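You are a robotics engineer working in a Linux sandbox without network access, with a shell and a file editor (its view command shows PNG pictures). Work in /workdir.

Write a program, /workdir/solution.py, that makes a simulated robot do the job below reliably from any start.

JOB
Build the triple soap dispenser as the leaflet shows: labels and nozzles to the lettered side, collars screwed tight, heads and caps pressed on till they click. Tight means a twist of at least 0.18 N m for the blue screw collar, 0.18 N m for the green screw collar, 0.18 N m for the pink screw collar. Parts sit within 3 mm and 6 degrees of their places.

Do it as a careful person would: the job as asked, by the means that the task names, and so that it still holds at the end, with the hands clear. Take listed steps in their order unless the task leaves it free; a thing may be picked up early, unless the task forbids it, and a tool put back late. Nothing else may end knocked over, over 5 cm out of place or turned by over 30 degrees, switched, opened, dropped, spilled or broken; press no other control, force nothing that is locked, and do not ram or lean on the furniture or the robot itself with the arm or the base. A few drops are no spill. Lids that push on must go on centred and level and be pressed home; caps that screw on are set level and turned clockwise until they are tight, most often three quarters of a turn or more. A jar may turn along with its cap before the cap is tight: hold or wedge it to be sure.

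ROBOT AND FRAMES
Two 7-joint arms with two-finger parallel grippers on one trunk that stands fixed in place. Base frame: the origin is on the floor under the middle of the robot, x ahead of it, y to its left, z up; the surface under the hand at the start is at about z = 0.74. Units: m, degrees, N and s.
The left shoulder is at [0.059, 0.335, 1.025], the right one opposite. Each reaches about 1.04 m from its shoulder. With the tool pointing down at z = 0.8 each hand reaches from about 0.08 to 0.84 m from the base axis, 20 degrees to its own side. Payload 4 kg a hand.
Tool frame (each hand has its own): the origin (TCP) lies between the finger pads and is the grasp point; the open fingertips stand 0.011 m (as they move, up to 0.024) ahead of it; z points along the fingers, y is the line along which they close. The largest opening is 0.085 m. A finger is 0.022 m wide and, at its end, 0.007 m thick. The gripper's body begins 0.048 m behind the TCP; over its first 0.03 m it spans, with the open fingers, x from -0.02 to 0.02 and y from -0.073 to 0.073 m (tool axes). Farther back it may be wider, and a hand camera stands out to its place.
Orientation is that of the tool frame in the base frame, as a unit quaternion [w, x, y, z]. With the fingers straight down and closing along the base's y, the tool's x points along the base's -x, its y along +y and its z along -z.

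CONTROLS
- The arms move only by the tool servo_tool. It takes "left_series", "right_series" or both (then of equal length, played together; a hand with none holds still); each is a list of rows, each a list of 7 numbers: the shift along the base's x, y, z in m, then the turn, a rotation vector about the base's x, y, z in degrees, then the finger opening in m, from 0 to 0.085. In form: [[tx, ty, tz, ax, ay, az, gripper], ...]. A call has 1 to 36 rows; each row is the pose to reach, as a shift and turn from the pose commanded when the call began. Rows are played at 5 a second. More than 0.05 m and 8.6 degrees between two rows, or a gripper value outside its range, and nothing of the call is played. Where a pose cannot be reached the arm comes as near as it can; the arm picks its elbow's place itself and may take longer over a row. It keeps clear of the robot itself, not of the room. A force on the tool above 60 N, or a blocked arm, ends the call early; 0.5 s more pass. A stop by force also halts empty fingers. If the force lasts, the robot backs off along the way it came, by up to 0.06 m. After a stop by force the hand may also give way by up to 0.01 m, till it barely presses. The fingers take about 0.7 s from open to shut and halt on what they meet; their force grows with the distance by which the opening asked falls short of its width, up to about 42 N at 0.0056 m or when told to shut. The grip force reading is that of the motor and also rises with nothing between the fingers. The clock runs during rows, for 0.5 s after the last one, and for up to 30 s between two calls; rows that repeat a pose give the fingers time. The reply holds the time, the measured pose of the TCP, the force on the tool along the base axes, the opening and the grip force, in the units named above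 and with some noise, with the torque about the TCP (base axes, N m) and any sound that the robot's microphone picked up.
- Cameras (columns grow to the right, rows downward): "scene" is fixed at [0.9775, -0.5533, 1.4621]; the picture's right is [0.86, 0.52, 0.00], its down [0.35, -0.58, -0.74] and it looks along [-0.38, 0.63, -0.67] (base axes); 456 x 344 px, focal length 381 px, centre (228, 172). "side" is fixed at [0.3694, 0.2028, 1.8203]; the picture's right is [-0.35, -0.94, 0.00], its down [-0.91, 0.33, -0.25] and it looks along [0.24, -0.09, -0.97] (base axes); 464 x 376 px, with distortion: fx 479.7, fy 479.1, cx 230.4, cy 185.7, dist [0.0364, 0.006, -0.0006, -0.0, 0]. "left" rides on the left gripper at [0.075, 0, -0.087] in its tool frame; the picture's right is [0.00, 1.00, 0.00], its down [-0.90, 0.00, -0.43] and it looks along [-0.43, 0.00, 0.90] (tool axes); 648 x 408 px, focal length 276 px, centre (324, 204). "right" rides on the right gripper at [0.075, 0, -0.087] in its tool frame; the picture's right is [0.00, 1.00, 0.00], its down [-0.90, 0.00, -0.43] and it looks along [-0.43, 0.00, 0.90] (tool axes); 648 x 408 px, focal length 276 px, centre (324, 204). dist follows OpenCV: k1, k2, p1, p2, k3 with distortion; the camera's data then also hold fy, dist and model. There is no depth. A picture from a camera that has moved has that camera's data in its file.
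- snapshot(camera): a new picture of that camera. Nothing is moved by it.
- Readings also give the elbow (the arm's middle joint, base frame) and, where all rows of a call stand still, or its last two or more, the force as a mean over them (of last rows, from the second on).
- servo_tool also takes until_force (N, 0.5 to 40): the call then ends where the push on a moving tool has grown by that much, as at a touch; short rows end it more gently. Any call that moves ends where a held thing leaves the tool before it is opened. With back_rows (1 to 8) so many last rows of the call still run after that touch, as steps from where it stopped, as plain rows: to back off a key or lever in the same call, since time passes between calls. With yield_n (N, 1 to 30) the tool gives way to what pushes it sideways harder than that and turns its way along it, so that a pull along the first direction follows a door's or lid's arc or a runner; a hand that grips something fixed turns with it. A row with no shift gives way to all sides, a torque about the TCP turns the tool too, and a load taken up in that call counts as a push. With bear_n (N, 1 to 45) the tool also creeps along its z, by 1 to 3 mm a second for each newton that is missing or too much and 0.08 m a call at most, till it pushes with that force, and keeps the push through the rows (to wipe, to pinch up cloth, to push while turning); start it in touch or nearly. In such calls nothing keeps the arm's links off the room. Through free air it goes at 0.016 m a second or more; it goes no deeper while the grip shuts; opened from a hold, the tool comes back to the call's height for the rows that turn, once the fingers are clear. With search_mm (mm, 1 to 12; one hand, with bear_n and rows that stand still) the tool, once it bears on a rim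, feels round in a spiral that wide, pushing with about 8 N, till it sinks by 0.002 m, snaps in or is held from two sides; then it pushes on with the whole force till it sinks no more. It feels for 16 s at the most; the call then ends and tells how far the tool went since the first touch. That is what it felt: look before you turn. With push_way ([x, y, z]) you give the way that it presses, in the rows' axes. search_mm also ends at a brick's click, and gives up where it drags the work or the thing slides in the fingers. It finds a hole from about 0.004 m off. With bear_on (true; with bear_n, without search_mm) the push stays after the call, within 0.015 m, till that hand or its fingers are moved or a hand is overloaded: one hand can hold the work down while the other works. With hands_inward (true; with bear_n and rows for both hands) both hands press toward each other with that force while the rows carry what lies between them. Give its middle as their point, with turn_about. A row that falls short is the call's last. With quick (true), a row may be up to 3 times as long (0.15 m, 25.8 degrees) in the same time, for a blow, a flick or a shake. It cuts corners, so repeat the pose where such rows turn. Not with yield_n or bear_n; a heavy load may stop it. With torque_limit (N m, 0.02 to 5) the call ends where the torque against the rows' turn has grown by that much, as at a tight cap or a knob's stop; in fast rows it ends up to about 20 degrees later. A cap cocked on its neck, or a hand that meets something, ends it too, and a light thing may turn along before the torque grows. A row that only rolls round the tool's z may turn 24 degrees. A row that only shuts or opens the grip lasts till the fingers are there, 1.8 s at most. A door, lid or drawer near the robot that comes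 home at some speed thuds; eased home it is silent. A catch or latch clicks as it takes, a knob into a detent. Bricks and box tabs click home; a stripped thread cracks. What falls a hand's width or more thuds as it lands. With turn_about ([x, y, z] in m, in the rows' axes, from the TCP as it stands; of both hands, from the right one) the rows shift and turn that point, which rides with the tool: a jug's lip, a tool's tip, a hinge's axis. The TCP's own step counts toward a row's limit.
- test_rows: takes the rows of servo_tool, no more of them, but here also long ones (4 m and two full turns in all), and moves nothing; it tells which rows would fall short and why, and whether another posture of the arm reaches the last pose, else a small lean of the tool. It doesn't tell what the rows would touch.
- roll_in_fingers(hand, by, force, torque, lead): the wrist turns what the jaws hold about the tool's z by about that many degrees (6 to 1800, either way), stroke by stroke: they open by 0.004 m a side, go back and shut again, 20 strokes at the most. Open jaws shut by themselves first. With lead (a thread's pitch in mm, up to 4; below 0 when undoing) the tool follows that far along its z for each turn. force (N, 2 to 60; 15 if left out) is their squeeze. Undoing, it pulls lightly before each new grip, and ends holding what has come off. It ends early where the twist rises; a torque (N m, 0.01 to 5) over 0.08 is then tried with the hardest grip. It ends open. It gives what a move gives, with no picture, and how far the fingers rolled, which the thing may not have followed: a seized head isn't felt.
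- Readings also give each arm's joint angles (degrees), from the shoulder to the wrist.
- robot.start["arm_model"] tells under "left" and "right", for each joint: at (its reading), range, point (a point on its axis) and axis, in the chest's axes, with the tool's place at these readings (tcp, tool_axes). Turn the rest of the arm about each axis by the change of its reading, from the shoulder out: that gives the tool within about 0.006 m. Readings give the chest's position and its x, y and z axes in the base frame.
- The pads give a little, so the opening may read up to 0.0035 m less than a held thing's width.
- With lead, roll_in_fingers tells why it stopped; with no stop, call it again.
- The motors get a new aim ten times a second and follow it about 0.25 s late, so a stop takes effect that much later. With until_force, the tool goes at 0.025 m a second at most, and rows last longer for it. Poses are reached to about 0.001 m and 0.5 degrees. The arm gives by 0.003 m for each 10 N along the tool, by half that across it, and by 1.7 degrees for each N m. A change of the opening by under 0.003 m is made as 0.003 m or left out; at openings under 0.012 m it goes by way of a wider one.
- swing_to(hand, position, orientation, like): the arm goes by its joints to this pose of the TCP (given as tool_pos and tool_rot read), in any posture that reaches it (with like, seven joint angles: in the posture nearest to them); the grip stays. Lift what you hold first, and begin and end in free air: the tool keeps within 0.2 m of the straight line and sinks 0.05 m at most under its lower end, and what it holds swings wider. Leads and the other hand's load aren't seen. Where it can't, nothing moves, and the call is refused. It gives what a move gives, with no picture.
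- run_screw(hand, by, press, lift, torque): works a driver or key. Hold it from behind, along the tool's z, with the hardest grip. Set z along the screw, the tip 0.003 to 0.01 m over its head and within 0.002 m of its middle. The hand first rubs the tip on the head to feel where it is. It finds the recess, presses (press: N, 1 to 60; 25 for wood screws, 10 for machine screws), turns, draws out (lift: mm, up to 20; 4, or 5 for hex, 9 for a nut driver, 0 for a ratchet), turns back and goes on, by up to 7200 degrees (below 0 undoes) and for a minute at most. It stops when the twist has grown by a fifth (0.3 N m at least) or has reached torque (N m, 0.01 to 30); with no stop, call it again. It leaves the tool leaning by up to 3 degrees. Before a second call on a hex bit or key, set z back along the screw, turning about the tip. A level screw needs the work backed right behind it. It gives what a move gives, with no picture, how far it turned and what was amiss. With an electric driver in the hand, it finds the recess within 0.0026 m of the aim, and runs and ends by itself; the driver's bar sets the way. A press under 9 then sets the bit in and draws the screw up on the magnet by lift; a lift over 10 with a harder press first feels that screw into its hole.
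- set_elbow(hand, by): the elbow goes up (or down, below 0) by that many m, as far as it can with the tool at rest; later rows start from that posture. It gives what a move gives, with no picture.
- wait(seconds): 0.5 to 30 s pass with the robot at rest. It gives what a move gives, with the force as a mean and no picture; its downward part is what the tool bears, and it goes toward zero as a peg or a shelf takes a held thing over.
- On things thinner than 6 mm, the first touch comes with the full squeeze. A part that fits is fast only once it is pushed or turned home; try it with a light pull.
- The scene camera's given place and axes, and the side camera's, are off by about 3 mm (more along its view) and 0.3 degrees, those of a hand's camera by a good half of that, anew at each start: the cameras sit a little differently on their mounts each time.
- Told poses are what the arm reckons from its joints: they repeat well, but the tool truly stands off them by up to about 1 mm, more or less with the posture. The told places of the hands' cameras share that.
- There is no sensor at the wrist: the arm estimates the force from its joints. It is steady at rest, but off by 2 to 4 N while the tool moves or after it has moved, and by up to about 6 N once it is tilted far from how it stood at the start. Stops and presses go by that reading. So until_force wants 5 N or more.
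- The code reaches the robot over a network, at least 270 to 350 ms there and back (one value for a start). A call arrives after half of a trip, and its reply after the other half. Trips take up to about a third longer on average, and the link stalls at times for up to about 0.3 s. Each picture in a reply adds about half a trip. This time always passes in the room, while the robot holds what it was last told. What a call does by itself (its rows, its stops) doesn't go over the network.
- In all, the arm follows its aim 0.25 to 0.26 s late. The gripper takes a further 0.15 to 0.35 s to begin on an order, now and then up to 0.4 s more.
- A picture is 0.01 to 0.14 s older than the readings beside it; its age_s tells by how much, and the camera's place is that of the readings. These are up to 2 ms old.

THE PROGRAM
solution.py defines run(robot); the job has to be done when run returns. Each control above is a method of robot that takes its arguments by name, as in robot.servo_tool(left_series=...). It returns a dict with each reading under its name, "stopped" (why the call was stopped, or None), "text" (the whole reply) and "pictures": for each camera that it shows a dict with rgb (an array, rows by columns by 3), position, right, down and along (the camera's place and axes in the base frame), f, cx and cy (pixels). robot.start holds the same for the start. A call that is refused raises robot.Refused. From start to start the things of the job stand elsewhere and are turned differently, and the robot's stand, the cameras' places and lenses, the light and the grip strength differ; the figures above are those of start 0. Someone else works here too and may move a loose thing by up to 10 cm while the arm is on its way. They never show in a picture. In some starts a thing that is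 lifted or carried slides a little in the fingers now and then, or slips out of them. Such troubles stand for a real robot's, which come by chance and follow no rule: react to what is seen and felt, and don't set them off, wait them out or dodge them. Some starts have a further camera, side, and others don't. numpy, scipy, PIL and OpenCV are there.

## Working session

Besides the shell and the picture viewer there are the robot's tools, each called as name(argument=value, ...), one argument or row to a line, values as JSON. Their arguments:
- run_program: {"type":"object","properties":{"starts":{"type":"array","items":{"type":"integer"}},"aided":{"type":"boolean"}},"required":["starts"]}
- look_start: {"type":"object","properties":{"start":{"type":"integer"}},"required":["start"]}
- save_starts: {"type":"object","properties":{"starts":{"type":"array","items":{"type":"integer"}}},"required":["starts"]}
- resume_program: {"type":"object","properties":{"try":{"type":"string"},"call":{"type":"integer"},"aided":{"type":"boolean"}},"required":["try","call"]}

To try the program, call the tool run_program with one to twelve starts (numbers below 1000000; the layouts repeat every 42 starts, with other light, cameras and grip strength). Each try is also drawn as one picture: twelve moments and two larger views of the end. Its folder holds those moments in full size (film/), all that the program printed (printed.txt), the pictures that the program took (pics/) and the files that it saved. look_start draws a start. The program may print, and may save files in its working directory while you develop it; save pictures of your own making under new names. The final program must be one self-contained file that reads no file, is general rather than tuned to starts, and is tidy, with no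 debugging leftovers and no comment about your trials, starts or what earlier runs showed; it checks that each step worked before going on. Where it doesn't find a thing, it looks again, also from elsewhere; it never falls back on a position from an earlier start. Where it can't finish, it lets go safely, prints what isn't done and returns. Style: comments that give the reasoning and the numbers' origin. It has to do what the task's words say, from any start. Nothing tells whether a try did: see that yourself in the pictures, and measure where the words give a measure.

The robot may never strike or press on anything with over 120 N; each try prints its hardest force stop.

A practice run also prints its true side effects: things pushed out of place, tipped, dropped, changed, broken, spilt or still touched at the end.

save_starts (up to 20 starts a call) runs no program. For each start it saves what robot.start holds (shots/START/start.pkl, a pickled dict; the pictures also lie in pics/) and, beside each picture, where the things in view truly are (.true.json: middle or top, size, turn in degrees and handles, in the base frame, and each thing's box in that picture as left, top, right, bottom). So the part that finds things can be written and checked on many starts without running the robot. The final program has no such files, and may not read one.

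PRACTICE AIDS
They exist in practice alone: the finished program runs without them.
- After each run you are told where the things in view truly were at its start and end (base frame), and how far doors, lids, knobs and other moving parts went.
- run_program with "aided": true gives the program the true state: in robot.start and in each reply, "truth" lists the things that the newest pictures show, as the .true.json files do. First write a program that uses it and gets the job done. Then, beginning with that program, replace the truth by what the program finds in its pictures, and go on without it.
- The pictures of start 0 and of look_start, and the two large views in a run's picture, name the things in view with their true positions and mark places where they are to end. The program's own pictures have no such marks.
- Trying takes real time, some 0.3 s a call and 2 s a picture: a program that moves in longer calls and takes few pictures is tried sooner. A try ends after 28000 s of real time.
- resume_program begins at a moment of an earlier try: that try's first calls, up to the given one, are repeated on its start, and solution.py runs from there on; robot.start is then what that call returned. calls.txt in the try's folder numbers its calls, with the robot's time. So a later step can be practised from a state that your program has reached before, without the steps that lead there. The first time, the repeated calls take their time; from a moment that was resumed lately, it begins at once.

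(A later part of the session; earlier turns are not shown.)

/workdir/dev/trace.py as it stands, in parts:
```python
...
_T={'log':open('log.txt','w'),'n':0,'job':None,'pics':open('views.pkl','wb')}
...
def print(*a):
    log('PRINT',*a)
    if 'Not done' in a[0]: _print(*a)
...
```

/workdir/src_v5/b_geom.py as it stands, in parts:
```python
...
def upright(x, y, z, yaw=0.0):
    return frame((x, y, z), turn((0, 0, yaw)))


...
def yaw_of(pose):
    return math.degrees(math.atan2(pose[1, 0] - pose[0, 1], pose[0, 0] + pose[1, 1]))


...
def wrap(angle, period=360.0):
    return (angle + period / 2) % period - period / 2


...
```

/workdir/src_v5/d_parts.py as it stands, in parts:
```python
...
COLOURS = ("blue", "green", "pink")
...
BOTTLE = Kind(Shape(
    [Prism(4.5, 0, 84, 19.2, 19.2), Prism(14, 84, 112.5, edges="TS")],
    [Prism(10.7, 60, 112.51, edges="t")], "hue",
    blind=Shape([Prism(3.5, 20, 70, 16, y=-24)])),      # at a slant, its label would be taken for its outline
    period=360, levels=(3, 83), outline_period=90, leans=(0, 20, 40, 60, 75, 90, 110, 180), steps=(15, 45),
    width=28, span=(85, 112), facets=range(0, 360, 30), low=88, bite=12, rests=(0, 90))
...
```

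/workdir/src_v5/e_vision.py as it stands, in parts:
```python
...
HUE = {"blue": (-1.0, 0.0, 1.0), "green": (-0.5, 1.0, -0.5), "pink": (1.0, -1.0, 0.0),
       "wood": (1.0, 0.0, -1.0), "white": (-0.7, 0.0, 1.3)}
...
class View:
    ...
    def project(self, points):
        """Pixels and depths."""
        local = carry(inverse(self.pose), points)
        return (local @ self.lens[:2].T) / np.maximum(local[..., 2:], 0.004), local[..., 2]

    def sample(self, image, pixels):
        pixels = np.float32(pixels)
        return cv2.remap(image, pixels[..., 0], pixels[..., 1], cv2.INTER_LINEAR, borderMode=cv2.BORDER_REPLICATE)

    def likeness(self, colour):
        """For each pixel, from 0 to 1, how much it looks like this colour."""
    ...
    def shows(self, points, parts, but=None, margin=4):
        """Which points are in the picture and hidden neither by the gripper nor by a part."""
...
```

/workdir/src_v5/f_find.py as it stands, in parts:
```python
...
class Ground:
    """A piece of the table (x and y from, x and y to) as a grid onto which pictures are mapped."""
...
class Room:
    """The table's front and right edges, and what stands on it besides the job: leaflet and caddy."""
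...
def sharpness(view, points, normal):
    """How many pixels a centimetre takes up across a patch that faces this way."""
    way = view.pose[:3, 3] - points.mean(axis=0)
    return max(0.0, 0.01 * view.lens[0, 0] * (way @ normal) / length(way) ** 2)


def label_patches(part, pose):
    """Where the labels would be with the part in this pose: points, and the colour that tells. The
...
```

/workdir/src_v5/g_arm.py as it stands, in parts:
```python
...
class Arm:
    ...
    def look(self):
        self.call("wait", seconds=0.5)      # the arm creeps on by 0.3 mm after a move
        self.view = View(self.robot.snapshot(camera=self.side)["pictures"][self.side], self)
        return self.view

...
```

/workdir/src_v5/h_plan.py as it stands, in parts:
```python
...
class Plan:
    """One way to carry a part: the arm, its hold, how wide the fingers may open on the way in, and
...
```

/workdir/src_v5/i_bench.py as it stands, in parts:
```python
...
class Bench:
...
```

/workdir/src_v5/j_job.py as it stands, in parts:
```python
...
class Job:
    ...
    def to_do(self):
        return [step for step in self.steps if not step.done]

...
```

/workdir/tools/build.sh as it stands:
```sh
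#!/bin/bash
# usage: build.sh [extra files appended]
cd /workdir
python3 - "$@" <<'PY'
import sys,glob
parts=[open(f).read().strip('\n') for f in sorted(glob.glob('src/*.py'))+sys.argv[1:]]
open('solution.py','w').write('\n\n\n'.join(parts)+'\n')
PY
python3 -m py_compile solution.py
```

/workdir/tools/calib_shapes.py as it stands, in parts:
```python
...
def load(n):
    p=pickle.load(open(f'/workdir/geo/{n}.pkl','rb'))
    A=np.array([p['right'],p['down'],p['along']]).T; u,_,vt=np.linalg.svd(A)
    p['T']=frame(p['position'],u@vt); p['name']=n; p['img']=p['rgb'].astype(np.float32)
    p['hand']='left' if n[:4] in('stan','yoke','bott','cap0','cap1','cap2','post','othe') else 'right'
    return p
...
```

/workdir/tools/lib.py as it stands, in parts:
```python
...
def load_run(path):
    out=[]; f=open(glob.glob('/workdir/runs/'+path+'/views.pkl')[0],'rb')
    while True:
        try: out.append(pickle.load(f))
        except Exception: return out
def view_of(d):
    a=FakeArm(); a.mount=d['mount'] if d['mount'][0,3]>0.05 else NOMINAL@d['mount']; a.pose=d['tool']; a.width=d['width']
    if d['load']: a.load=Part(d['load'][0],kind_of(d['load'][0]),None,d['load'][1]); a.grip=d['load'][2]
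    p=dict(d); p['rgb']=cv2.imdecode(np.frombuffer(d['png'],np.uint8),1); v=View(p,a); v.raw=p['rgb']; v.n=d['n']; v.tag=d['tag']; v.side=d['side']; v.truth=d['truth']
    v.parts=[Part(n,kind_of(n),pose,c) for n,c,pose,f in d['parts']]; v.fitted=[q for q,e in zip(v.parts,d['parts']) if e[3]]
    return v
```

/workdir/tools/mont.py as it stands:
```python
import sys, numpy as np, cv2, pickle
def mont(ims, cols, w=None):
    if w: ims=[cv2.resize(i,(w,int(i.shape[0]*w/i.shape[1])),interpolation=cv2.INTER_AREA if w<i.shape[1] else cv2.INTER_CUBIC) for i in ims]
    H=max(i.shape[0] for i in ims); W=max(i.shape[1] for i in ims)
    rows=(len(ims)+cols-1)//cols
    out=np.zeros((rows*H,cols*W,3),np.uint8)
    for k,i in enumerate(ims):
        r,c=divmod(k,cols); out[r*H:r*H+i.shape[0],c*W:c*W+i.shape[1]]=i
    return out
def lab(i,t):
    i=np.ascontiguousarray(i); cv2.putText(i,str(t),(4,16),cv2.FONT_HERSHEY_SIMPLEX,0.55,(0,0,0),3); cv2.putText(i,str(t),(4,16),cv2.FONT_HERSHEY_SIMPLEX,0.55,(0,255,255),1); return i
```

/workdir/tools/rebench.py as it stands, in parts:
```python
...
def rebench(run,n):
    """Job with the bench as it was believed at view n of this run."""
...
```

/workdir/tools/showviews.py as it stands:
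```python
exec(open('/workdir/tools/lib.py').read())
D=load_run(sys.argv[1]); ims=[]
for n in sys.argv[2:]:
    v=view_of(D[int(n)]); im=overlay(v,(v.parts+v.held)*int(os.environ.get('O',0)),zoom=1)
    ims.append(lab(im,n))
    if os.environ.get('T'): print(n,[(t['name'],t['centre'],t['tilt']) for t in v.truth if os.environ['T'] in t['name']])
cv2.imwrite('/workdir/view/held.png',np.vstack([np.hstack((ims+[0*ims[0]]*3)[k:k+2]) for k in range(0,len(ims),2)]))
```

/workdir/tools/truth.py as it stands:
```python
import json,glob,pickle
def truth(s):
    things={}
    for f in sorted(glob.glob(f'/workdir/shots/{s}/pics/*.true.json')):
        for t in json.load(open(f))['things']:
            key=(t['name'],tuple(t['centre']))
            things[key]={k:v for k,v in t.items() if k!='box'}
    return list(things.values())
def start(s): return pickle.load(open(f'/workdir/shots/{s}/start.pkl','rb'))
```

View /workdir/view/held.png

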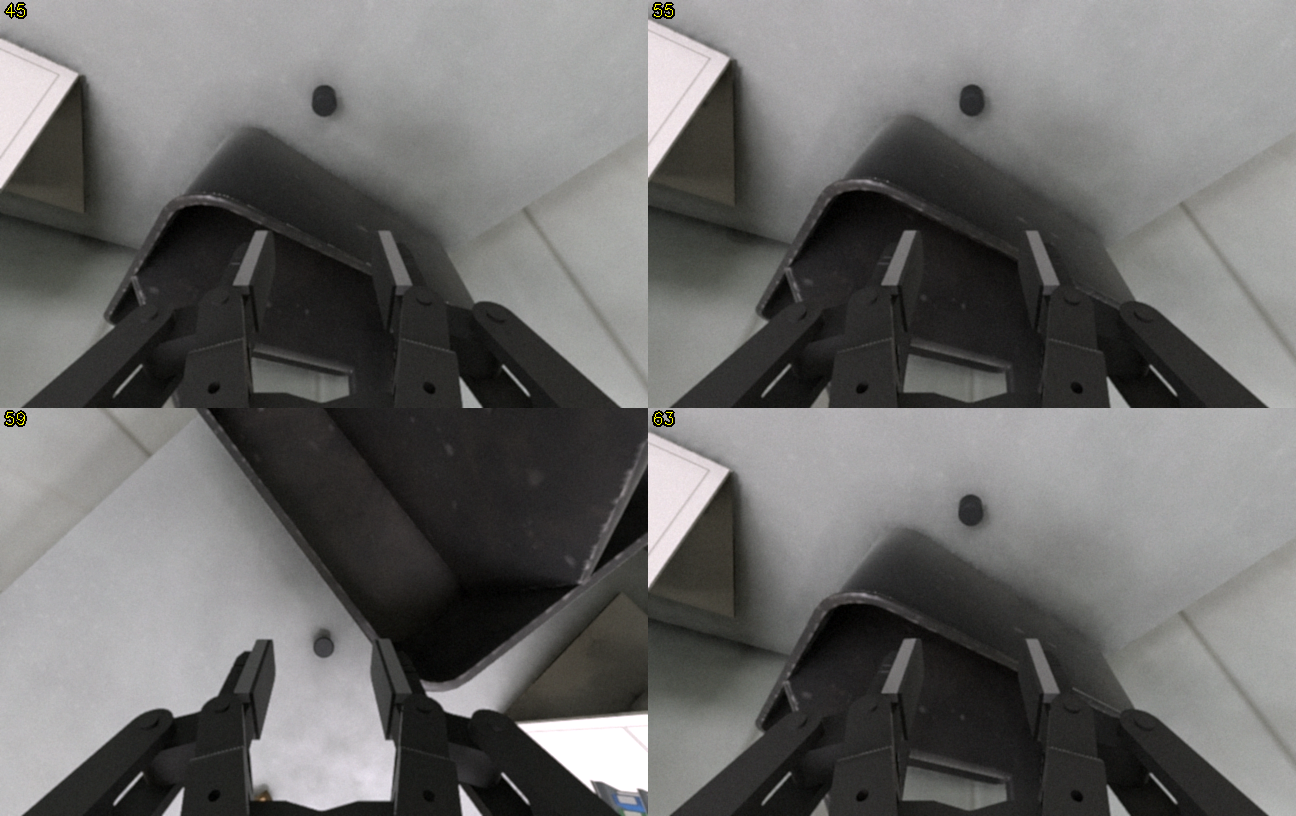

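```bash
cd /workdir && grep -n "" runs/035_start131/log.txt | sed -n 55,125p | grep -v " build " | cut -c1-220; sed -n 60,130p runs/035_start131/calls.txt | tr '\n' ';' | cut -c1-1900; cat tools/lib.py; cat tools/rebench.py
```

```text
55:   107 refit blue bottle [-0.8  0.  -2.7] 0.84 73
56:   107 blue bottle [(-0.33, 2.3), (0.65, 3.2), (0.0, 0.0), (0.0, 0.0)]
57:   107 TAKE blue bottle left cost 0.9 tilt 10 10 lean 0 0 roll 31 149
58:   107 travel 23 [0.913 0.923 0.934 0.953] 
59:   115 # 15 left take 
60:   115 refit blue bottle [-0.1 -0.4  1.9] 0.88 78
61:   115 refit green head [-0.2 -0.7  0.5] 0.84 88
62:   115 refit cap [-0.3 -0.6 -0. ] 1.0 59
63:   122 # 16 left take 
64:   122 refit blue bottle [ 0.4  0.5 -1.8] 0.83 84
65:   129 travel 16 [0.873 0.903 0.903 0.986] [[0.69, 0.11], [0.57, 0.09], [0.56, 0.17]]
66:   136 # 17 left put 
67:   136 in hand 26.4 0.0 [ 0.2 -0.1 -0.   0.1  0.   0.1] 0.84 65
69:   136 travel 3 [1.005 1.005 1.005 1.005] 
70:   141 # 18 left look_at 
71:   141 in hand 26.4 0.0 [ 0.4 -0.1 -0.   0.1 -0.3 -0.2] 0.88 65
73:   141 travel 5 [1.005 1.005 0.986 0.986] [[0.52, 0.21], [0.54, 0.19], [0.56, 0.17]]
74:   149 # 19 left put 
75:   149 in hand 26.4 0.0 [ 0.2 -0.1 -0.   0.   0.  -0.2] 0.87 65
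77:   154 aim [-0.3 -0. ] [-0.2 -0.2 -0.3]
78:   157 TOUCH 0 -0.0 [-0.2  0.7] [-1.4 -0.1 -0.1]
79:   161 # 20 left check_fitted 
81:   161 refit blue bottle [ 0.  -0.1 -1.7] 0.92 63
82:   161 FITTED blue bottle [ 0.  -0.1] -1.7 False
83:   161 TAKE green bottle left cost 0.7 tilt 0 0 lean 0 0 roll 196 152
84:   161 travel 11 [0.929 0.934 0.942 0.951] 
85:   168 # 21 left take 
86:   168 refit green bottle [-0.1 -0.4 -5.5] 0.83 73
87:   175 # 22 left take 
88:   175 refit green bottle [0.2 0.3 1.2] 0.86 78
89:   182 travel 11 [0.871 0.873 0.963 0.992] [[0.4, 0.34], [0.48, 0.22], [0.56, 0.11]]
90:   188 # 23 left put 
91:   188 in hand 26.7 19.4 [ 0.8  0.2 -4.4 -0.2 -0.7 -0.4] 0.77 67
93:   188 travel 3 [1.02 1.02 1.02 1.02] 
94:   193 # 24 left look_at 
95:   193 in hand 26.7 0.0 [ 0.8  0.2 -0.  -0.3 -0.8  0.5] 0.76 67
97:   193 travel 5 [1.019 1.019 0.989 0.983] [[0.53, 0.11], [0.55, 0.11], [0.57, 0.11]]
98:   200 # 25 left put 
99:   200 in hand 26.7 0.0 [ 0.7  0.  -0.  -0.3 -0.6 -0.2] 0.85 68
101:   202   reply servo_tool [] ['stopped in row 2 (left hand): the held thing left the tool; the commanded pose is now the measured one']
102:   202 PRINT Setback: stopped in row 2 (left hand): the held thing left the tool; the commanded pose is now the measured one
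103:   208 travel 15 [0.927 0.926 0.923 0.919] 
104:   214 # 26 left look_at 
105:   214 travel 7 [0.919 0.919 0.918 0.917] 
106:   219 # 27 left look_at 
107:   219 travel 9 [0.917 0.917 0.917 0.916] 
108:   226   reply set_elbow ['hand', 'by'] ['left hand out of reach, approached as far as the arm can: row 1']
109:   226   posture left [36.0, 17.0, 21.8, 114.1, -7.9, 50.5, -80.7] [0.165, 0.2611, 1.427]
110:   227 # 28 left look_at 
124:   227 travel 34 [0.916 0.917 0.918 0.918] 
125:   242 # 29 left look_at 
60 126.4 s servo_tool;61 128.6 s servo_tool;62 130.2 s servo_tool;63 134.4 s servo_tool;64 135.9 s wait;65 136.3 s snapshot;66 137.8 s servo_tool;67 139.3 s servo_tool;68 140.7 s wait;69 141.1 s snapshot;70 143.3 s servo_tool;71 148.0 s servo_tool;72 149.4 s wait;73 149.8 s snapshot;74 151.3 s servo_tool;75 152.6 s servo_tool;76 153.9 s servo_tool;77 156.6 s servo_tool;78 158.1 s servo_tool;79 160.0 s servo_tool;80 161.4 s wait;81 161.9 s snapshot;82 163.5 s servo_tool;83 166.6 s servo_tool;84 168.1 s wait;85 168.5 s snapshot;86 170.0 s servo_tool;87 173.7 s servo_tool;88 175.0 s wait;89 175.4 s snapshot;90 176.9 s servo_tool;91 179.3 s servo_tool;92 181.5 s servo_tool;93 183.0 s servo_tool;94 186.1 s servo_tool;95 187.5 s wait;96 187.8 s snapshot;97 189.6 s servo_tool;98 191.1 s servo_tool;99 192.6 s wait;100 193.0 s snapshot;101 195.2 s servo_tool;102 199.0 s servo_tool;103 200.4 s wait;104 200.8 s snapshot;105 202.5 s servo_tool;106 204.4 s wait;107 205.9 s servo_tool;108 207.7 s wait;109 212.8 s servo_tool;110 214.2 s wait;111 214.5 s snapshot;112 217.9 s servo_tool;113 219.3 s wait;114 219.7 s snapshot;115 223.5 s servo_tool;116 226.0 s set_elbow;117 227.4 s wait;118 227.8 s snapshot;119 236.5 s servo_tool;120 240.2 s servo_tool;121 241.6 s wait;122 241.9 s snapshot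;123 251.5 s servo_tool;124 256.5 s servo_tool;125 258.0 s servo_tool;126 259.4 s wait;127 259.7 s snapshot;128 271.3 s servo_tool;129 276.2 s servo_tool;130 277.2 s servo_tool;
import sys,time,glob,pickle,os; sys.path.insert(0,'/workdir/tools')
from truth import *
from mont import *
VERB=[0]
def log(*a):
    if VERB[0]: print('    ',*a)
for f in sorted(glob.glob('/workdir/src/*.py'))+['/workdir/dev/truthworld.py']: exec(compile(open(f).read(),f,'exec'))
NOMINAL=frame((0.075,0,-0.087),turn((-20,-20,88.33)))
class FakeArm:
    def __init__(s): s.mount=NOMINAL.copy(); s.load=None
def mkview(p,arms):
    a=arms.setdefault(p['side'],FakeArm()); a.pose=p['tool']; a.width=p['width']; v=View(p,a); v.raw=p['rgb']; v.side=p['side']; v.tag=p.get('tag'); return v
def survey(s):
    d=pickle.load(open(glob.glob(f'/workdir/runs/018_start{s}/survey.pkl')[0],'rb')); arms={}
    V=[mkview(p,arms) for p in d['pics'] if p['side']!='scene']
    return V,arms,parts_from_truth(truth(s))
SS=[0,5,7,10,14,19,23,24,29,33,37,41]
def overlay(v,parts,focus=None,half=None,zoom=3,others=None,reach=0.002):
    im=np.uint8(np.clip(v.rgb*165,0,255))[...,::-1]
    if focus is None: x0=y0=0; x1,y1=v.size
    else:
        c=v.project(np.array([focus]))[0][0]; x0,y0=int(c[0]-half),int(c[1]-half); x1,y1=x0+2*half,y0+2*half
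    M=np.array([[zoom,0,-x0*zoom+(zoom-1)/2],[0,zoom,-y0*zoom+(zoom-1)/2]],float)
    out=cv2.warpAffine(np.ascontiguousarray(im),M,(int((x1-x0)*zoom),int((y1-y0)*zoom)),flags=cv2.INTER_CUBIC)
    for p in parts:
        if p.kind is TRESTLE: continue
        e=Edges(p,v,reach,parts if others is None else others)
        if len(e.off)==0: continue
        px=v.project(e.points)[0]@M[:,:2].T+M[:,2]
        for q,o,w in zip(px,e.off,e.weight):
            cv2.circle(out,(int(q[0]*16),int(q[1]*16)),20,(0,255,0) if abs(o)<1 and w>.3 else (0,255,255) if w<=.3 else (0,0,255),-1,cv2.LINE_AA,4)
    return out
KINDS={'bottle':BOTTLE,'yoke':YOKE,'cap':CAP,'insert':INSERT,'collar':COLLAR,'head':HEAD,'stand':STAND,'rack':RACK,'rest':TRESTLE}
def kind_of(n): return KINDS[n.split()[-1]]
def load_run(path):
    out=[]; f=open(glob.glob('/workdir/runs/'+path+'/views.pkl')[0],'rb')
    while True:
        try: out.append(pickle.load(f))
        except Exception: return out
def view_of(d):
    a=FakeArm(); a.mount=d['mount'] if d['mount'][0,3]>0.05 else NOMINAL@d['mount']; a.pose=d['tool']; a.width=d['width']
    if d['load']: a.load=Part(d['load'][0],kind_of(d['load'][0]),None,d['load'][1]); a.grip=d['load'][2]
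    p=dict(d); p['rgb']=cv2.imdecode(np.frombuffer(d['png'],np.uint8),1); v=View(p,a); v.raw=p['rgb']; v.n=d['n']; v.tag=d['tag']; v.side=d['side']; v.truth=d['truth']
    v.parts=[Part(n,kind_of(n),pose,c) for n,c,pose,f in d['parts']]; v.fitted=[q for q,e in zip(v.parts,d['parts']) if e[3]]
    return v
exec(open('/workdir/tools/lib.py').read())
class Rob:
    Refused=KeyError
    def __init__(s,st): s.start=st
def rebench(run,n):
    """Job with the bench as it was believed at view n of this run."""
    D=load_run(run); job=Job(Rob(start(int(run.split('start')[-1])%42))); b=job.bench
    b.room=Room([view_of(d) for d in D if d['tag']=='survey'])
    pool=b.loose+[b.stand,b.rack,b.trestle]
    for name,colour,pose,fitted in D[n]['parts']:
        p=next(p for p in pool if p.name==name and p.pose is None); p.pose=pose; p.front_known=True
        if fitted and p is not b.stand: b.loose.remove(p); b.fitted.append(p); p.racked=False
    for a in b.arms:
        a.view=view_of([d for d in D[:n+1] if d['side']==a.side][-1]); a.mount=a.view.arm.mount; a.view.arm=a
        t=a.view.tool if a.side==D[n]['side'] else a.facing(PARK[a.side],160); x,y,z,w=Rotation.from_matrix(t[:3,:3]).as_quat()
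        a.readings[a.side+'_tool_pos']=t[:3,3]; a.readings[a.side+'_tool_rot']=[w,x,y,z]
    return job,b,D
def desc(plan):
    if not plan: return None
    p=plan.part; return f"{p.name} {plan.arm.side[0]} c{plan.cost:.0f} t{tool_tilt(p.pose@plan.hold):.0f}>{tool_tilt(plan.end@plan.hold):.0f} l{lean_of(p.pose):.0f}>{lean_of(plan.end):.0f}"
```

```bash
cd /workdir && export OMP_NUM_THREADS=1 OPENBLAS_NUM_THREADS=1 && cat > tools/mkresume.py <<'EOF'
# usage: mkresume.py RUN view_n [upset]  -> dev/resume.py (append after dev/trace.py)
exec(open('/workdir/tools/rebench.py').read())
import base64,zlib
run,n=sys.argv[1],int(sys.argv[2])
job,b,D=rebench(run,n)
st=start(int(run.split('start')[-1])%42)
room={k:v for k,v in b.room.__dict__.items() if k!='ground'}
state=dict(room=room,parts=D[n]['parts'],load=D[n]['load'],side=D[n]['side'],mounts={a.side:a.mount for a in b.arms},
           model=st['arm_model'],pictures={k:{q:v for q,v in p.items() if q!='rgb'} for k,p in st['pictures'].items()},upset=len(sys.argv)>3)
blob=base64.b64encode(zlib.compress(pickle.dumps(state))).decode()
open('/workdir/dev/resume.py','w').write(f'''import base64,zlib
_S=pickle.loads(zlib.decompress(base64.b64decode("{blob}")))
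class _Rob:
    def __init__(s,r):
        s.r=r; s.start=dict(r.wait(seconds=0.5)); s.start['arm_model']=_S['model']; s.start['pictures']=_S['pictures']
        s.start.setdefault('chest position',[0,0,1.0249])
    def __getattr__(s,k): return getattr(s.r,k)
def _survey(b):
    job=_T['job']
    b.room=Room.__new__(Room); b.room.__dict__.update(_S['room']); b.room.ground=Ground((0.12,-0.75,1.15,0.75),0.005)
    pool=b.loose+[b.stand,b.rack,b.trestle]
    for a in b.arms: a.mount=_S['mounts'][a.side]
    for name,colour,pose,fitted in _S['parts']:
        p=next(p for p in pool if p.name==name and p.pose is None); p.pose=pose; p.front_known=True
        if fitted and p is not b.stand:
            b.loose.remove(p); b.fitted.append(p); p.racked=False
            step=job.to_do()[0]; step.done=True; step.plan=Plan(0,p,b.arms[0],np.eye(4),0)
    if _S['load']:
        a=next(a for a in b.arms if a.side==_S['side'])
        a.load=next(p for p in b.loose if p.name==_S['load'][0] and p.pose is None); a.grip=a.seat=_S['load'][2]; a.opening=0.0; a.load.pose=a.pose@a.grip; a.load.racked=False
        job.in_hand=True
    for a in b.arms: a.look()
    job.upset=b.in_doubt=_S['upset']
    return True
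Bench.survey=_survey
_run2=run
def run(robot): _run2(_Rob(robot))
''')
print(len(blob))
EOF
python3 tools/mkresume.py 035_start131 25 upset && cat > dev/stopafter.py <<'EOF'
_ls=leaflet_steps
def leaflet_steps(): return _ls()[:4]
EOF
tools/build.sh dev/trace.py dev/resume.py dev/stopafter.py
```

```text
152016
```

resume_program(
  try="035_start131",
  call=105,
)

```text
start 131: the program ran to its end; ended at 603 s after 211 calls; force stops 0; side effects: none; picture: runs/037_start131/film.png
truly, at the start (base frame, m): dispenser stand middle [0.563, 0.109, 0.796], turned -82.0 degrees; blue dispenser bottle middle [0.687, 0.108, 0.796], turned 159.0 degrees; pump insert middle [0.605, -0.13, 0.812], turned -116.0 degrees; green dispenser bottle middle [0.399, 0.339, 0.796], turned -18.0 degrees; pump insert middle [0.583, -0.175, 0.812], turned -116.0 degrees; pink dispenser bottle middle [0.42, 0.168, 0.796], turned -119.0 degrees; pump insert middle [0.561, -0.22, 0.812], turned -116.0 degrees; yoke plate middle [0.535, 0.416, 0.758], turned -100.0 degrees; blue screw collar middle [0.653, -0.338, 0.749], turned -92.0 degrees; blue pump head middle [0.446, -0.316, 0.75], turned 137.0 degrees; green screw collar middle [0.417, -0.036, 0.749], turned 109.0 degrees; green pump head middle [0.666, 0.024, 0.75], turned -132.0 degrees; pink screw collar middle [0.423, -0.126, 0.749], turned 174.0 degrees; pink pump head middle [0.396, 0.072, 0.75], turned -162.0 degrees; lock cap middle [0.692, 0.191, 0.749], turned 99.0 degrees; lock cap middle [0.701, 0.512, 0.749], turned 62.0 degrees
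truly, at the end (base frame, m): dispenser stand middle [0.562, 0.109, 0.796], turned -82.0 degrees; blue dispenser bottle middle [0.552, 0.177, 0.804], turned -82.0 degrees; pump insert middle [0.605, -0.13, 0.812], turned -116.0 degrees; green dispenser bottle middle [0.562, 0.11, 0.804], turned 8.0 degrees; pump insert middle [0.583, -0.175, 0.812], turned -116.0 degrees; pink dispenser bottle middle [0.572, 0.042, 0.804], turned -82.0 degrees; pump insert middle [0.561, -0.22, 0.812], turned -116.0 degrees; yoke plate middle [0.562, 0.11, 0.838], turned -82.0 degrees; blue screw collar middle [0.653, -0.338, 0.749], turned -92.0 degrees; blue pump head middle [0.446, -0.316, 0.75], turned 137.0 degrees; green screw collar middle [0.417, -0.036, 0.749], turned 109.0 degrees; green pump head middle [0.666, 0.024, 0.75], turned -132.0 degrees; pink screw collar middle [0.423, -0.126, 0.749], turned 174.0 degrees; pink pump head middle [0.396, 0.072, 0.75], turned -162.0 degrees; lock cap middle [0.692, 0.191, 0.749], turned 99.0 degrees; lock cap middle [0.701, 0.512, 0.749], turned 62.0 degrees
t 603.0 fitted 4
```

```bash
cd /workdir && grep -v " build \| travel " runs/037_start131/log.txt | cut -c1-200 | head -90
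```

```text
   205 # 0 left _survey 
   207 # 1 right _survey 
   218 # 2 left look_at 
   218 sighting green bottle 0.61 [0.557 0.111 0.75 ]
   223   reply set_elbow ['hand', 'by'] ['left hand out of reach, approached as far as the arm can: row 1']
   223   posture left [37.5, 39.1, 24.7, 77.3, -16.2, 67.4, -32.9] [0.2759, 0.1721, 1.3503]
   224 # 3 left look_at 
   231 # 4 left look_at 
   237 # 5 left look_at 
   237 green bottle [(0.93, 0.81, 158, 0.71, 0), (0.93, 0.81, 158, 0.71, 0), (0.93, 0.81, 158, 0.71, 0), (0.93, 0.81, 158, 0.71, 0)]
   237 FOUND green bottle [0.564 0.109 0.799] 0
   244 # 6 left look_at 
   254 # 7 left look_at 
   259 # 8 left look_at 
   269 # 9 left look_at 
   282 # 10 left look_at 
   282 lean blue bottle 4.8 0.74 195
   282 TAKE blue bottle left cost 1.1 tilt 3 0 lean 5 0 roll 163 151
   296 # 11 left take 
   296 refit blue bottle [-0.2  0.1 -1.2] 0.98 59
   296 refit green bottle [ 0.2  0.3 -0.6] 0.83 63
   303 # 12 left take 
   303 refit blue bottle [ 0.1  0.2 -0.4] 0.87 61
   317 SET DOWN 0.2
   325 # 13 left look_at 
   325 sighting blue bottle 0.71 [0.669 0.323 0.75 ]
   328 # 14 left look_at 
   335 # 15 left look_at 
   344 # 16 left look_at 
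   344 blue bottle [(0.96, 0.76, 233, 0.79, 1), (0.96, 0.76, 233, 0.79, 1), (0.91, 0.72, 247, 0.78, 0), (0.38, 0.24, 247, 0.55, 17)]
   344 FOUND blue bottle [0.68 0.31 0.79] 0
   355 # 17 left look_at 
   355 refit blue bottle [-0.1  0.4 -0.7] 0.79 92
   355 blue bottle [(-0.35, 6.5), (0.0, 0.0), (0.0, 0.0), (0.0, 0.0)]
   362 # 18 left look_at 
   362 refit blue bottle [-0.1 -0.2  1.5] 0.88 75
   362 blue bottle [(-0.35, 3.9), (0.0, 0.0), (0.0, 0.0), (-0.35, 6.4)]
   368 # 19 left look_at 
   368 refit blue bottle [-0.2  0.4 -3. ] 0.75 85
   368 blue bottle [(-0.35, 6.6), (0.0, 0.0), (-0.35, 6.6), (-0.35, 3.9)]
   368 TAKE blue bottle left cost 0.4 tilt 0 0 lean 0 0 roll 132 145
   376 # 20 left take 
   376 refit blue bottle [0.5 0.1 1.1] 0.97 73
   376 refit cap [ 0.4  0.1 -0. ] 0.98 55
   383 # 21 left take 
   383 refit blue bottle [ 0.   0.1 -0.2] 0.86 78
   393 # 22 left put 
   393 in hand 26.7 0.0 [-0.  -0.  -0.  -0.3  0.   1.9] 0.91 63
   398 # 23 left look_at 
   398 in hand 26.7 0.0 [ 0.1 -0.  -0.  -0.3 -0.2  1.3] 0.9 63
   406 # 24 left put 
   406 in hand 26.7 -0.0 [-0.  -0.1  0.  -0.5  0.1  1.3] 0.91 63
   411 aim [-0.  -0.1] [-0.2  0.3 -0.4]
   414 TOUCH 0 0.2 [ 0.7 -0.6] [-1.1  0.5  0.9]
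   419 # 25 left check_fitted 
   419 refit blue bottle [-0.5 -0.1 -3.2] 0.93 62
   419 FITTED blue bottle [-0.5 -0.1] -3.2 False
   423 # 26 left look_at 
   423 refit green bottle [-1.1  0.5  0.1] 0.93 75
   423 green bottle [(-0.35, 7.0), (0.0, 0.0), (0.0, 0.0), (0.0, 0.0)]
   432 # 27 left look_at 
   432 refit green bottle [-0.6  0.5  0.1] 0.84 75
   432 green bottle [(-0.35, 7.1), (0.0, 0.0), (0.0, 0.0), (-0.35, 7.0)]
   432 refit green bottle [-0.  -0.  -0.2] 0.84 71
   432 green bottle [(0.0, 0.0), (0.0, 0.0), (-0.35, 7.0), (-0.35, 7.1)]
   432 refit green bottle [-0. -0. -0.] 0.84 71
   432 green bottle [(0.0, 0.0), (0.0, 0.0), (-0.35, 7.0), (-0.35, 7.1)]
   432 PRINT Setback: the label of the green bottle cannot be made out
   443 # 28 left look_at 
   443 refit green bottle [0.2 0.  4.2] 0.61 68
   443 green bottle [(0.62, 3.8), (0.0, 0.0), (0.0, 0.0), (-0.35, 6.1)]
   443 TAKE green bottle left cost 0.5 tilt 0 0 lean 0 0 roll 126 212
   451 # 29 left take 
   451 refit green bottle [ 0.2 -0.7 -4.3] 0.98 64
   458 # 30 left take 
   458 refit green bottle [ 0.  -0.  -0.2] 0.92 64
   471 # 31 left put 
   471 in hand 26.7 0.1 [ 0.5 -0.  -0.1 -0.3 -0.2  1.1] 0.84 62
   476 # 32 left look_at 
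   476 in hand 26.7 0.1 [ 0.7 -0.  -0.1 -0.2 -0.5  0.8] 0.86 62
   484 # 33 left put 
   484 in hand 26.7 0.1 [ 0.5 -0.1 -0.1 -0.2 -0.1  0.5] 0.86 62
   488 aim [ 0.5 -0.4] [ 0.1  0.3 -0.1]
   491 TOUCH 0 0.4 [-0.1  0.7] [0.4 0.8 0. ]
   496 # 34 left check_fitted 
   496 refit green bottle [0.  0.1 0.4] 0.84 65
   496 FITTED green bottle [0.  0.1] 0.4 False
   496 TAKE pink bottle left cost 0.5 tilt 0 0 lean 0 0 roll 116 158
   503 # 35 left take 
   503 refit pink bottle [ 0.2  0.  -1.5] 0.86 73
```

```bash
cd /workdir && export OMP_NUM_THREADS=1 OPENBLAS_NUM_THREADS=1 && python3 tools/showviews.py 037_start131 26 27 28 29
```

```text
(no output)
```

View /workdir/view/held.png

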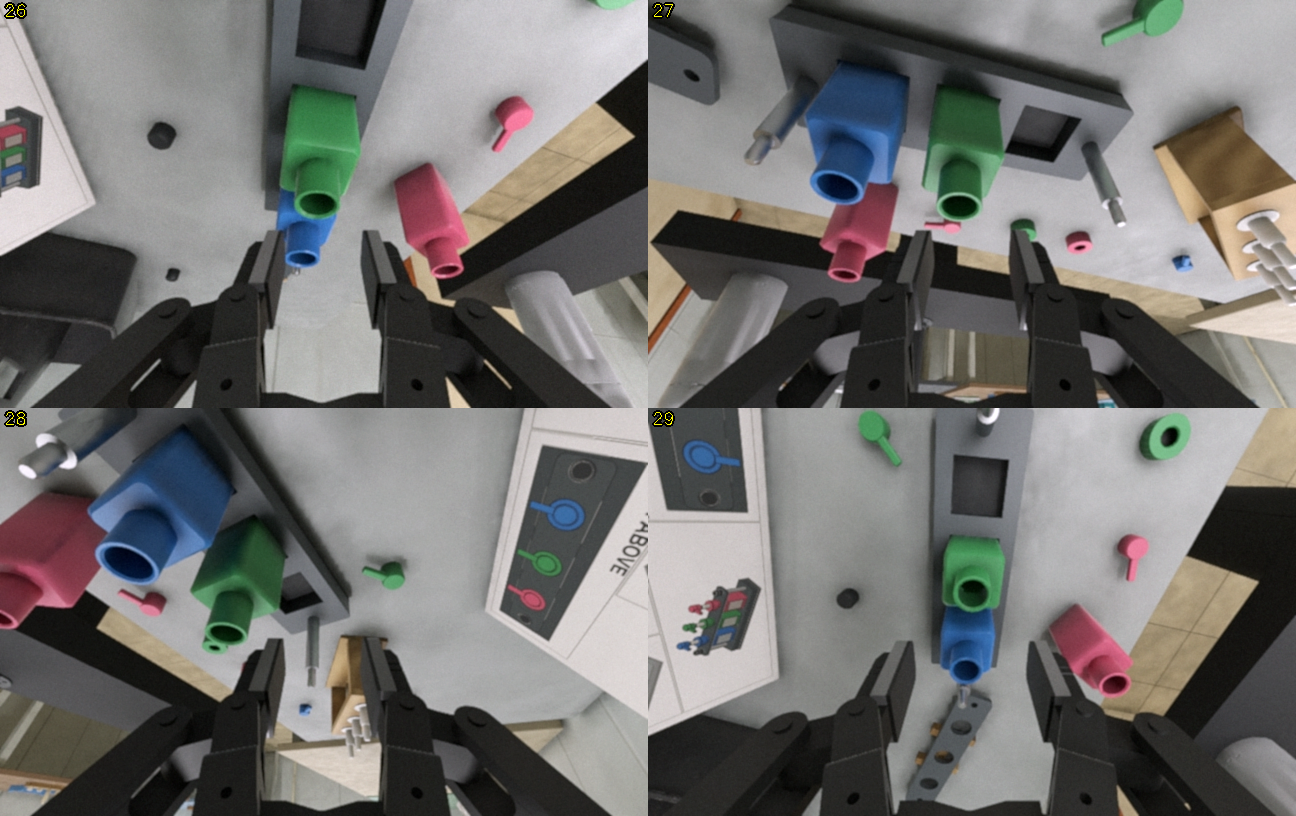

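```bash
cd /workdir && export OMP_NUM_THREADS=1 OPENBLAS_NUM_THREADS=1 && cat > tools/labelstat.py <<'EOF'
exec(open('/workdir/tools/lib.py').read())
import re
rows=[]
for run in sorted(glob.glob('/workdir/runs/03[5-7]_*/views.pkl')):
    name=run.split('/')[-2]
    if name=='035_start131': continue
    D=load_run(name)
    # believed poses are right from the bottle's 'take' on (all these runs ended with the labels right)
    for d in D:
        if d['tag'] not in('take','put','check_fitted','look_at') or d['n']>60: continue
        v=view_of(d)
        for p in v.fitted if not name.startswith('037') else [q for q in v.parts if q.kind is BOTTLE and 26<=d['n']<=28 and q.colour=='green']:
            if p.kind is not BOTTLE: continue
            pose0=p.pose
            if name.startswith('037'): pose0=upright(*p.pose[:3,3],yaw_of(p.pose)+90*round(wrap(-82-yaw_of(p.pose))/90))
            for k in range(4):
                pose=pose0@upright(0,0,0,90*k); pts,col=label_patches(p,pose)[0]
                px=sharpness(v,pts,-pose[:3,1]); sh=v.shows(pts,v.parts,but=p)
                if px>1.5 and sh.mean()>.5:
                    at=v.project(pts[sh])[0][None]; rgb=v.sample(v.rgb,at)[0]
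                    m=rgb.mean(0); hue=np.array(HUE[col])
                    rows.append((k==0,col,px,v.sample(v.likeness(col),at).mean(),m.mean(),m@hue/(m.mean()+.02),np.median(rgb@hue/(rgb.mean(1)+.02)),name,d['n']))
pickle.dump(rows,open('/tmp/labels.pkl','wb'))
for col in COLOURS:
    for lab_ in (True,False):
        R=np.array([r[2:7] for r in rows if r[0]==lab_ and r[1]==col])
        print(col,'label' if lab_ else 'wall',len(R),*[n+str(np.round(np.percentile(R[:,i],[0,1,10,50,90,99,100]),2).tolist()) for i,n in ((1,'like'),(2,'bright'),(4,'sat'))],sep='  ')
print([np.round(r[2:7],2).tolist()+[r[0],r[8]] for r in rows if r[7].startswith('037')])
EOF
time python3 tools/labelstat.py
```

```text
blue  label  48  like[0.0, 0.0, 0.0, 0.02, 0.18, 0.21, 0.22]  bright[0.58, 0.59, 0.66, 0.89, 1.05, 1.09, 1.1]  sat[-0.13, -0.13, -0.1, -0.02, 0.03, 0.04, 0.05]
blue  wall  114  like[0.14, 0.15, 0.6, 1.0, 1.0, 1.0, 1.0]  bright[0.12, 0.13, 0.21, 0.35, 0.62, 0.67, 0.67]  sat[0.24, 0.26, 0.62, 0.83, 1.01, 1.09, 1.17]
green  label  44  like[0.0, 0.0, 0.0, 0.0, 0.09, 0.23, 0.28]  bright[0.6, 0.62, 0.67, 0.98, 1.07, 1.09, 1.11]  sat[-0.01, -0.01, -0.01, 0.01, 0.03, 0.05, 0.06]
green  wall  86  like[0.0, 0.0, 0.02, 1.0, 1.0, 1.0, 1.0]  bright[0.15, 0.15, 0.19, 0.33, 0.52, 0.59, 0.62]  sat[0.0, 0.02, 0.14, 0.51, 0.63, 0.69, 0.72]
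pink  label  25  like[0.0, 0.0, 0.0, 0.0, 0.15, 0.21, 0.21]  bright[0.61, 0.61, 0.69, 0.92, 1.06, 1.13, 1.14]  sat[0.02, 0.02, 0.03, 0.05, 0.07, 0.09, 0.1]
pink  wall  48  like[0.0, 0.03, 0.49, 1.0, 1.0, 1.0, 1.0]  bright[0.21, 0.22, 0.27, 0.46, 0.68, 0.77, 0.8]  sat[0.14, 0.17, 0.37, 0.72, 0.8, 0.85, 0.86]
[[7.01, 1.0, 0.45, 0.71, 0.72, False, 26], [7.05, 1.0, 0.32, 0.59, 0.6, False, 27], [5.64, 1.0, 0.34, 0.54, 0.56, False, 28], [4.3, 0.03, 0.18, 0.27, 0.26, False, 28]]
real	0m10.891s
user	0m10.335s
sys	0m0.411s
```

```bash
cd /workdir && export OMP_NUM_THREADS=1 OPENBLAS_NUM_THREADS=1 && grep -h " stand \[(" runs/0{2[4-9],3[0-6]}_*/log.txt | sed 's/^ *[0-9]* stand //' | tr '\n' ' ' | cut -c1-3000; cat > tools/standlabel.py <<'EOF'
exec(open('/workdir/tools/lib.py').read())
rows=[]
for run in sorted(glob.glob('/workdir/runs/03[5-6]_*/views.pkl')):
    name=run.split('/')[-2]
    if name=='035_start131': continue
    for d in load_run(name):
        if d['tag'] not in('take','put','check_fitted','look_at') or d['n']<20 or d['n']%2: continue
        v=view_of(d); p=v.fitted[0]
        for k in range(2):
            pose=p.pose@upright(0,0,0,180*k)
            for pts,col in label_patches(p,pose):
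                px=sharpness(v,pts,-pose[:3,1]); sh=v.shows(pts,v.parts,but=p)
                if px>1.5 and sh.mean()>.5:
                    rows.append((k,col,px,v.sample(v.likeness(col),v.project(pts[sh])[0][None]).mean()))
for col in COLOURS:
    for k in (0,1):
        R=np.array([r[3] for r in rows if r[0]==k and r[1]==col]); print(col,k,len(R),np.round(np.percentile(R,[0,1,10,50,90,99,100]),2))
EOF
python3 tools/standlabel.py
```

```text
[(-0.25, 9.3), (0.72, 10.1)] [(0.0, 0.0), (-0.25, 11.7)] [(0.0, 0.0), (0.0, 0.0)] [(-0.25, 7.9), (0.0, 0.0)] [(0.0, 0.0), (0.0, 0.0)] [(0.67, 8.2), (0.0, 0.0)] [(0.0, 0.0), (-0.25, 22.4)] [(0.0, 0.0), (0.0, 0.0)] [(0.71, 10.5), (0.0, 0.0)] [(0.0, 0.0), (0.0, 0.0)] [(-0.25, 15.2), (0.0, 0.0)] [(-0.25, 3.7), (0.65, 4.6)] [(-0.25, 3.8), (0.72, 4.5)] [(0.0, 0.0), (0.0, 0.0)] [(-0.25, 13.9), (0.0, 0.0)] [(0.0, 0.0), (0.0, 0.0)] [(-0.25, 14.6), (0.0, 0.0)] [(0.0, 0.0), (-0.25, 12.9)] [(0.0, 0.0), (0.0, 0.0)] [(-0.25, 8.5), (0.0, 0.0)] [(0.0, 0.0), (0.0, 0.0)] [(-0.25, 13.3), (0.0, 0.0)] [(0.0, 0.0), (0.0, 0.0)] [(-0.25, 9.6), (0.0, 0.0)] [(-0.25, 5.7), (0.68, 11.7)] [(0.74, 7.6), (-0.25, 1.5)] [(0.0, 0.0), (0.0, 0.0)] [(0.64, 13.2), (0.0, 0.0)] [(-0.25, 3.8), (0.55, 7.9)] [(0.0, 0.0), (0.7, 15.7)] [(0.0, 0.0), (-0.25, 25.9)] [(0.0, 0.0), (0.53, 6.4)] [(0.0, 0.0), (0.71, 20.0)] [(-0.25, 5.7), (0.64, 11.7)] [(0.74, 7.6), (-0.25, 3.1)] [(0.0, 0.0), (-0.25, 9.7)] [(-0.25, 3.8), (0.53, 8.0)] [(0.0, 0.0), (0.7, 15.6)] [(0.0, 0.0), (-0.25, 25.8)] [(0.0, 0.0), (0.52, 6.4)] [(-0.25, 5.7), (0.7, 11.7)] [(0.74, 7.6), (-0.25, 3.1)] [(0.0, 0.0), (0.7, 15.7)] [(0.0, 0.0), (-0.25, 25.8)] [(-0.25, 5.6), (0.64, 11.7)] [(0.74, 7.5), (-0.25, 4.6)] [(0.51, 7.5), (0.0, 0.0)] [(-0.25, 3.6), (0.69, 20.5)] [(0.0, 0.0), (0.55, 18.6)] [(0.0, 0.0), (-0.25, 13.0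)] [(0.47, 7.6), (0.0, 0.0)] [(-0.25, 3.6), (0.7, 16.8)] [(0.0, 0.0), (0.59, 18.7)] [(0.0, 0.0), (-0.25, 12.9)] [(0.65, 11.4), (-0.25, 9.9)] [(0.74, 5.0), (-0.25, 4.0)] [(0.0, 0.0), (0.66, 19.7)] [(0.0, 0.0), (0.69, 17.7)] [(0.0, 0.0), (-0.25, 4.2)] [(0.0, 0.0), (-0.25, 20.0)] [(-0.25, 11.5), (0.7, 9.4)] [(0.0, 0.0), (0.6, 1.5)] [(0.68, 24.6), (0.0, 0.0)] [(0.7, 14.6), (-0.25, 7.7)] [(0.71, 16.5), (-0.25, 7.1)] [(0.65, 4.4), (0.0, 0.0)] [(0.0, 0.0), (-0.25, 12.9)] [(0.0, 0.0), (0.68, 17.7)] 
blue 0 50 [0.68 0.68 0.85 0.95 1.   1.   1.  ]
blue 1 39 [0. 0. 0. 0. 0. 0. 0.]
green 0 47 [0.63 0.7  0.81 0.97 1.   1.   1.  ]
green 1 41 [0. 0. 0. 0. 0. 0. 0.]
pink 0 35 [0.82 0.82 0.91 0.97 1.   1.   1.  ]
pink 1 32 [0. 0. 0. 0. 0. 0. 0.]
```

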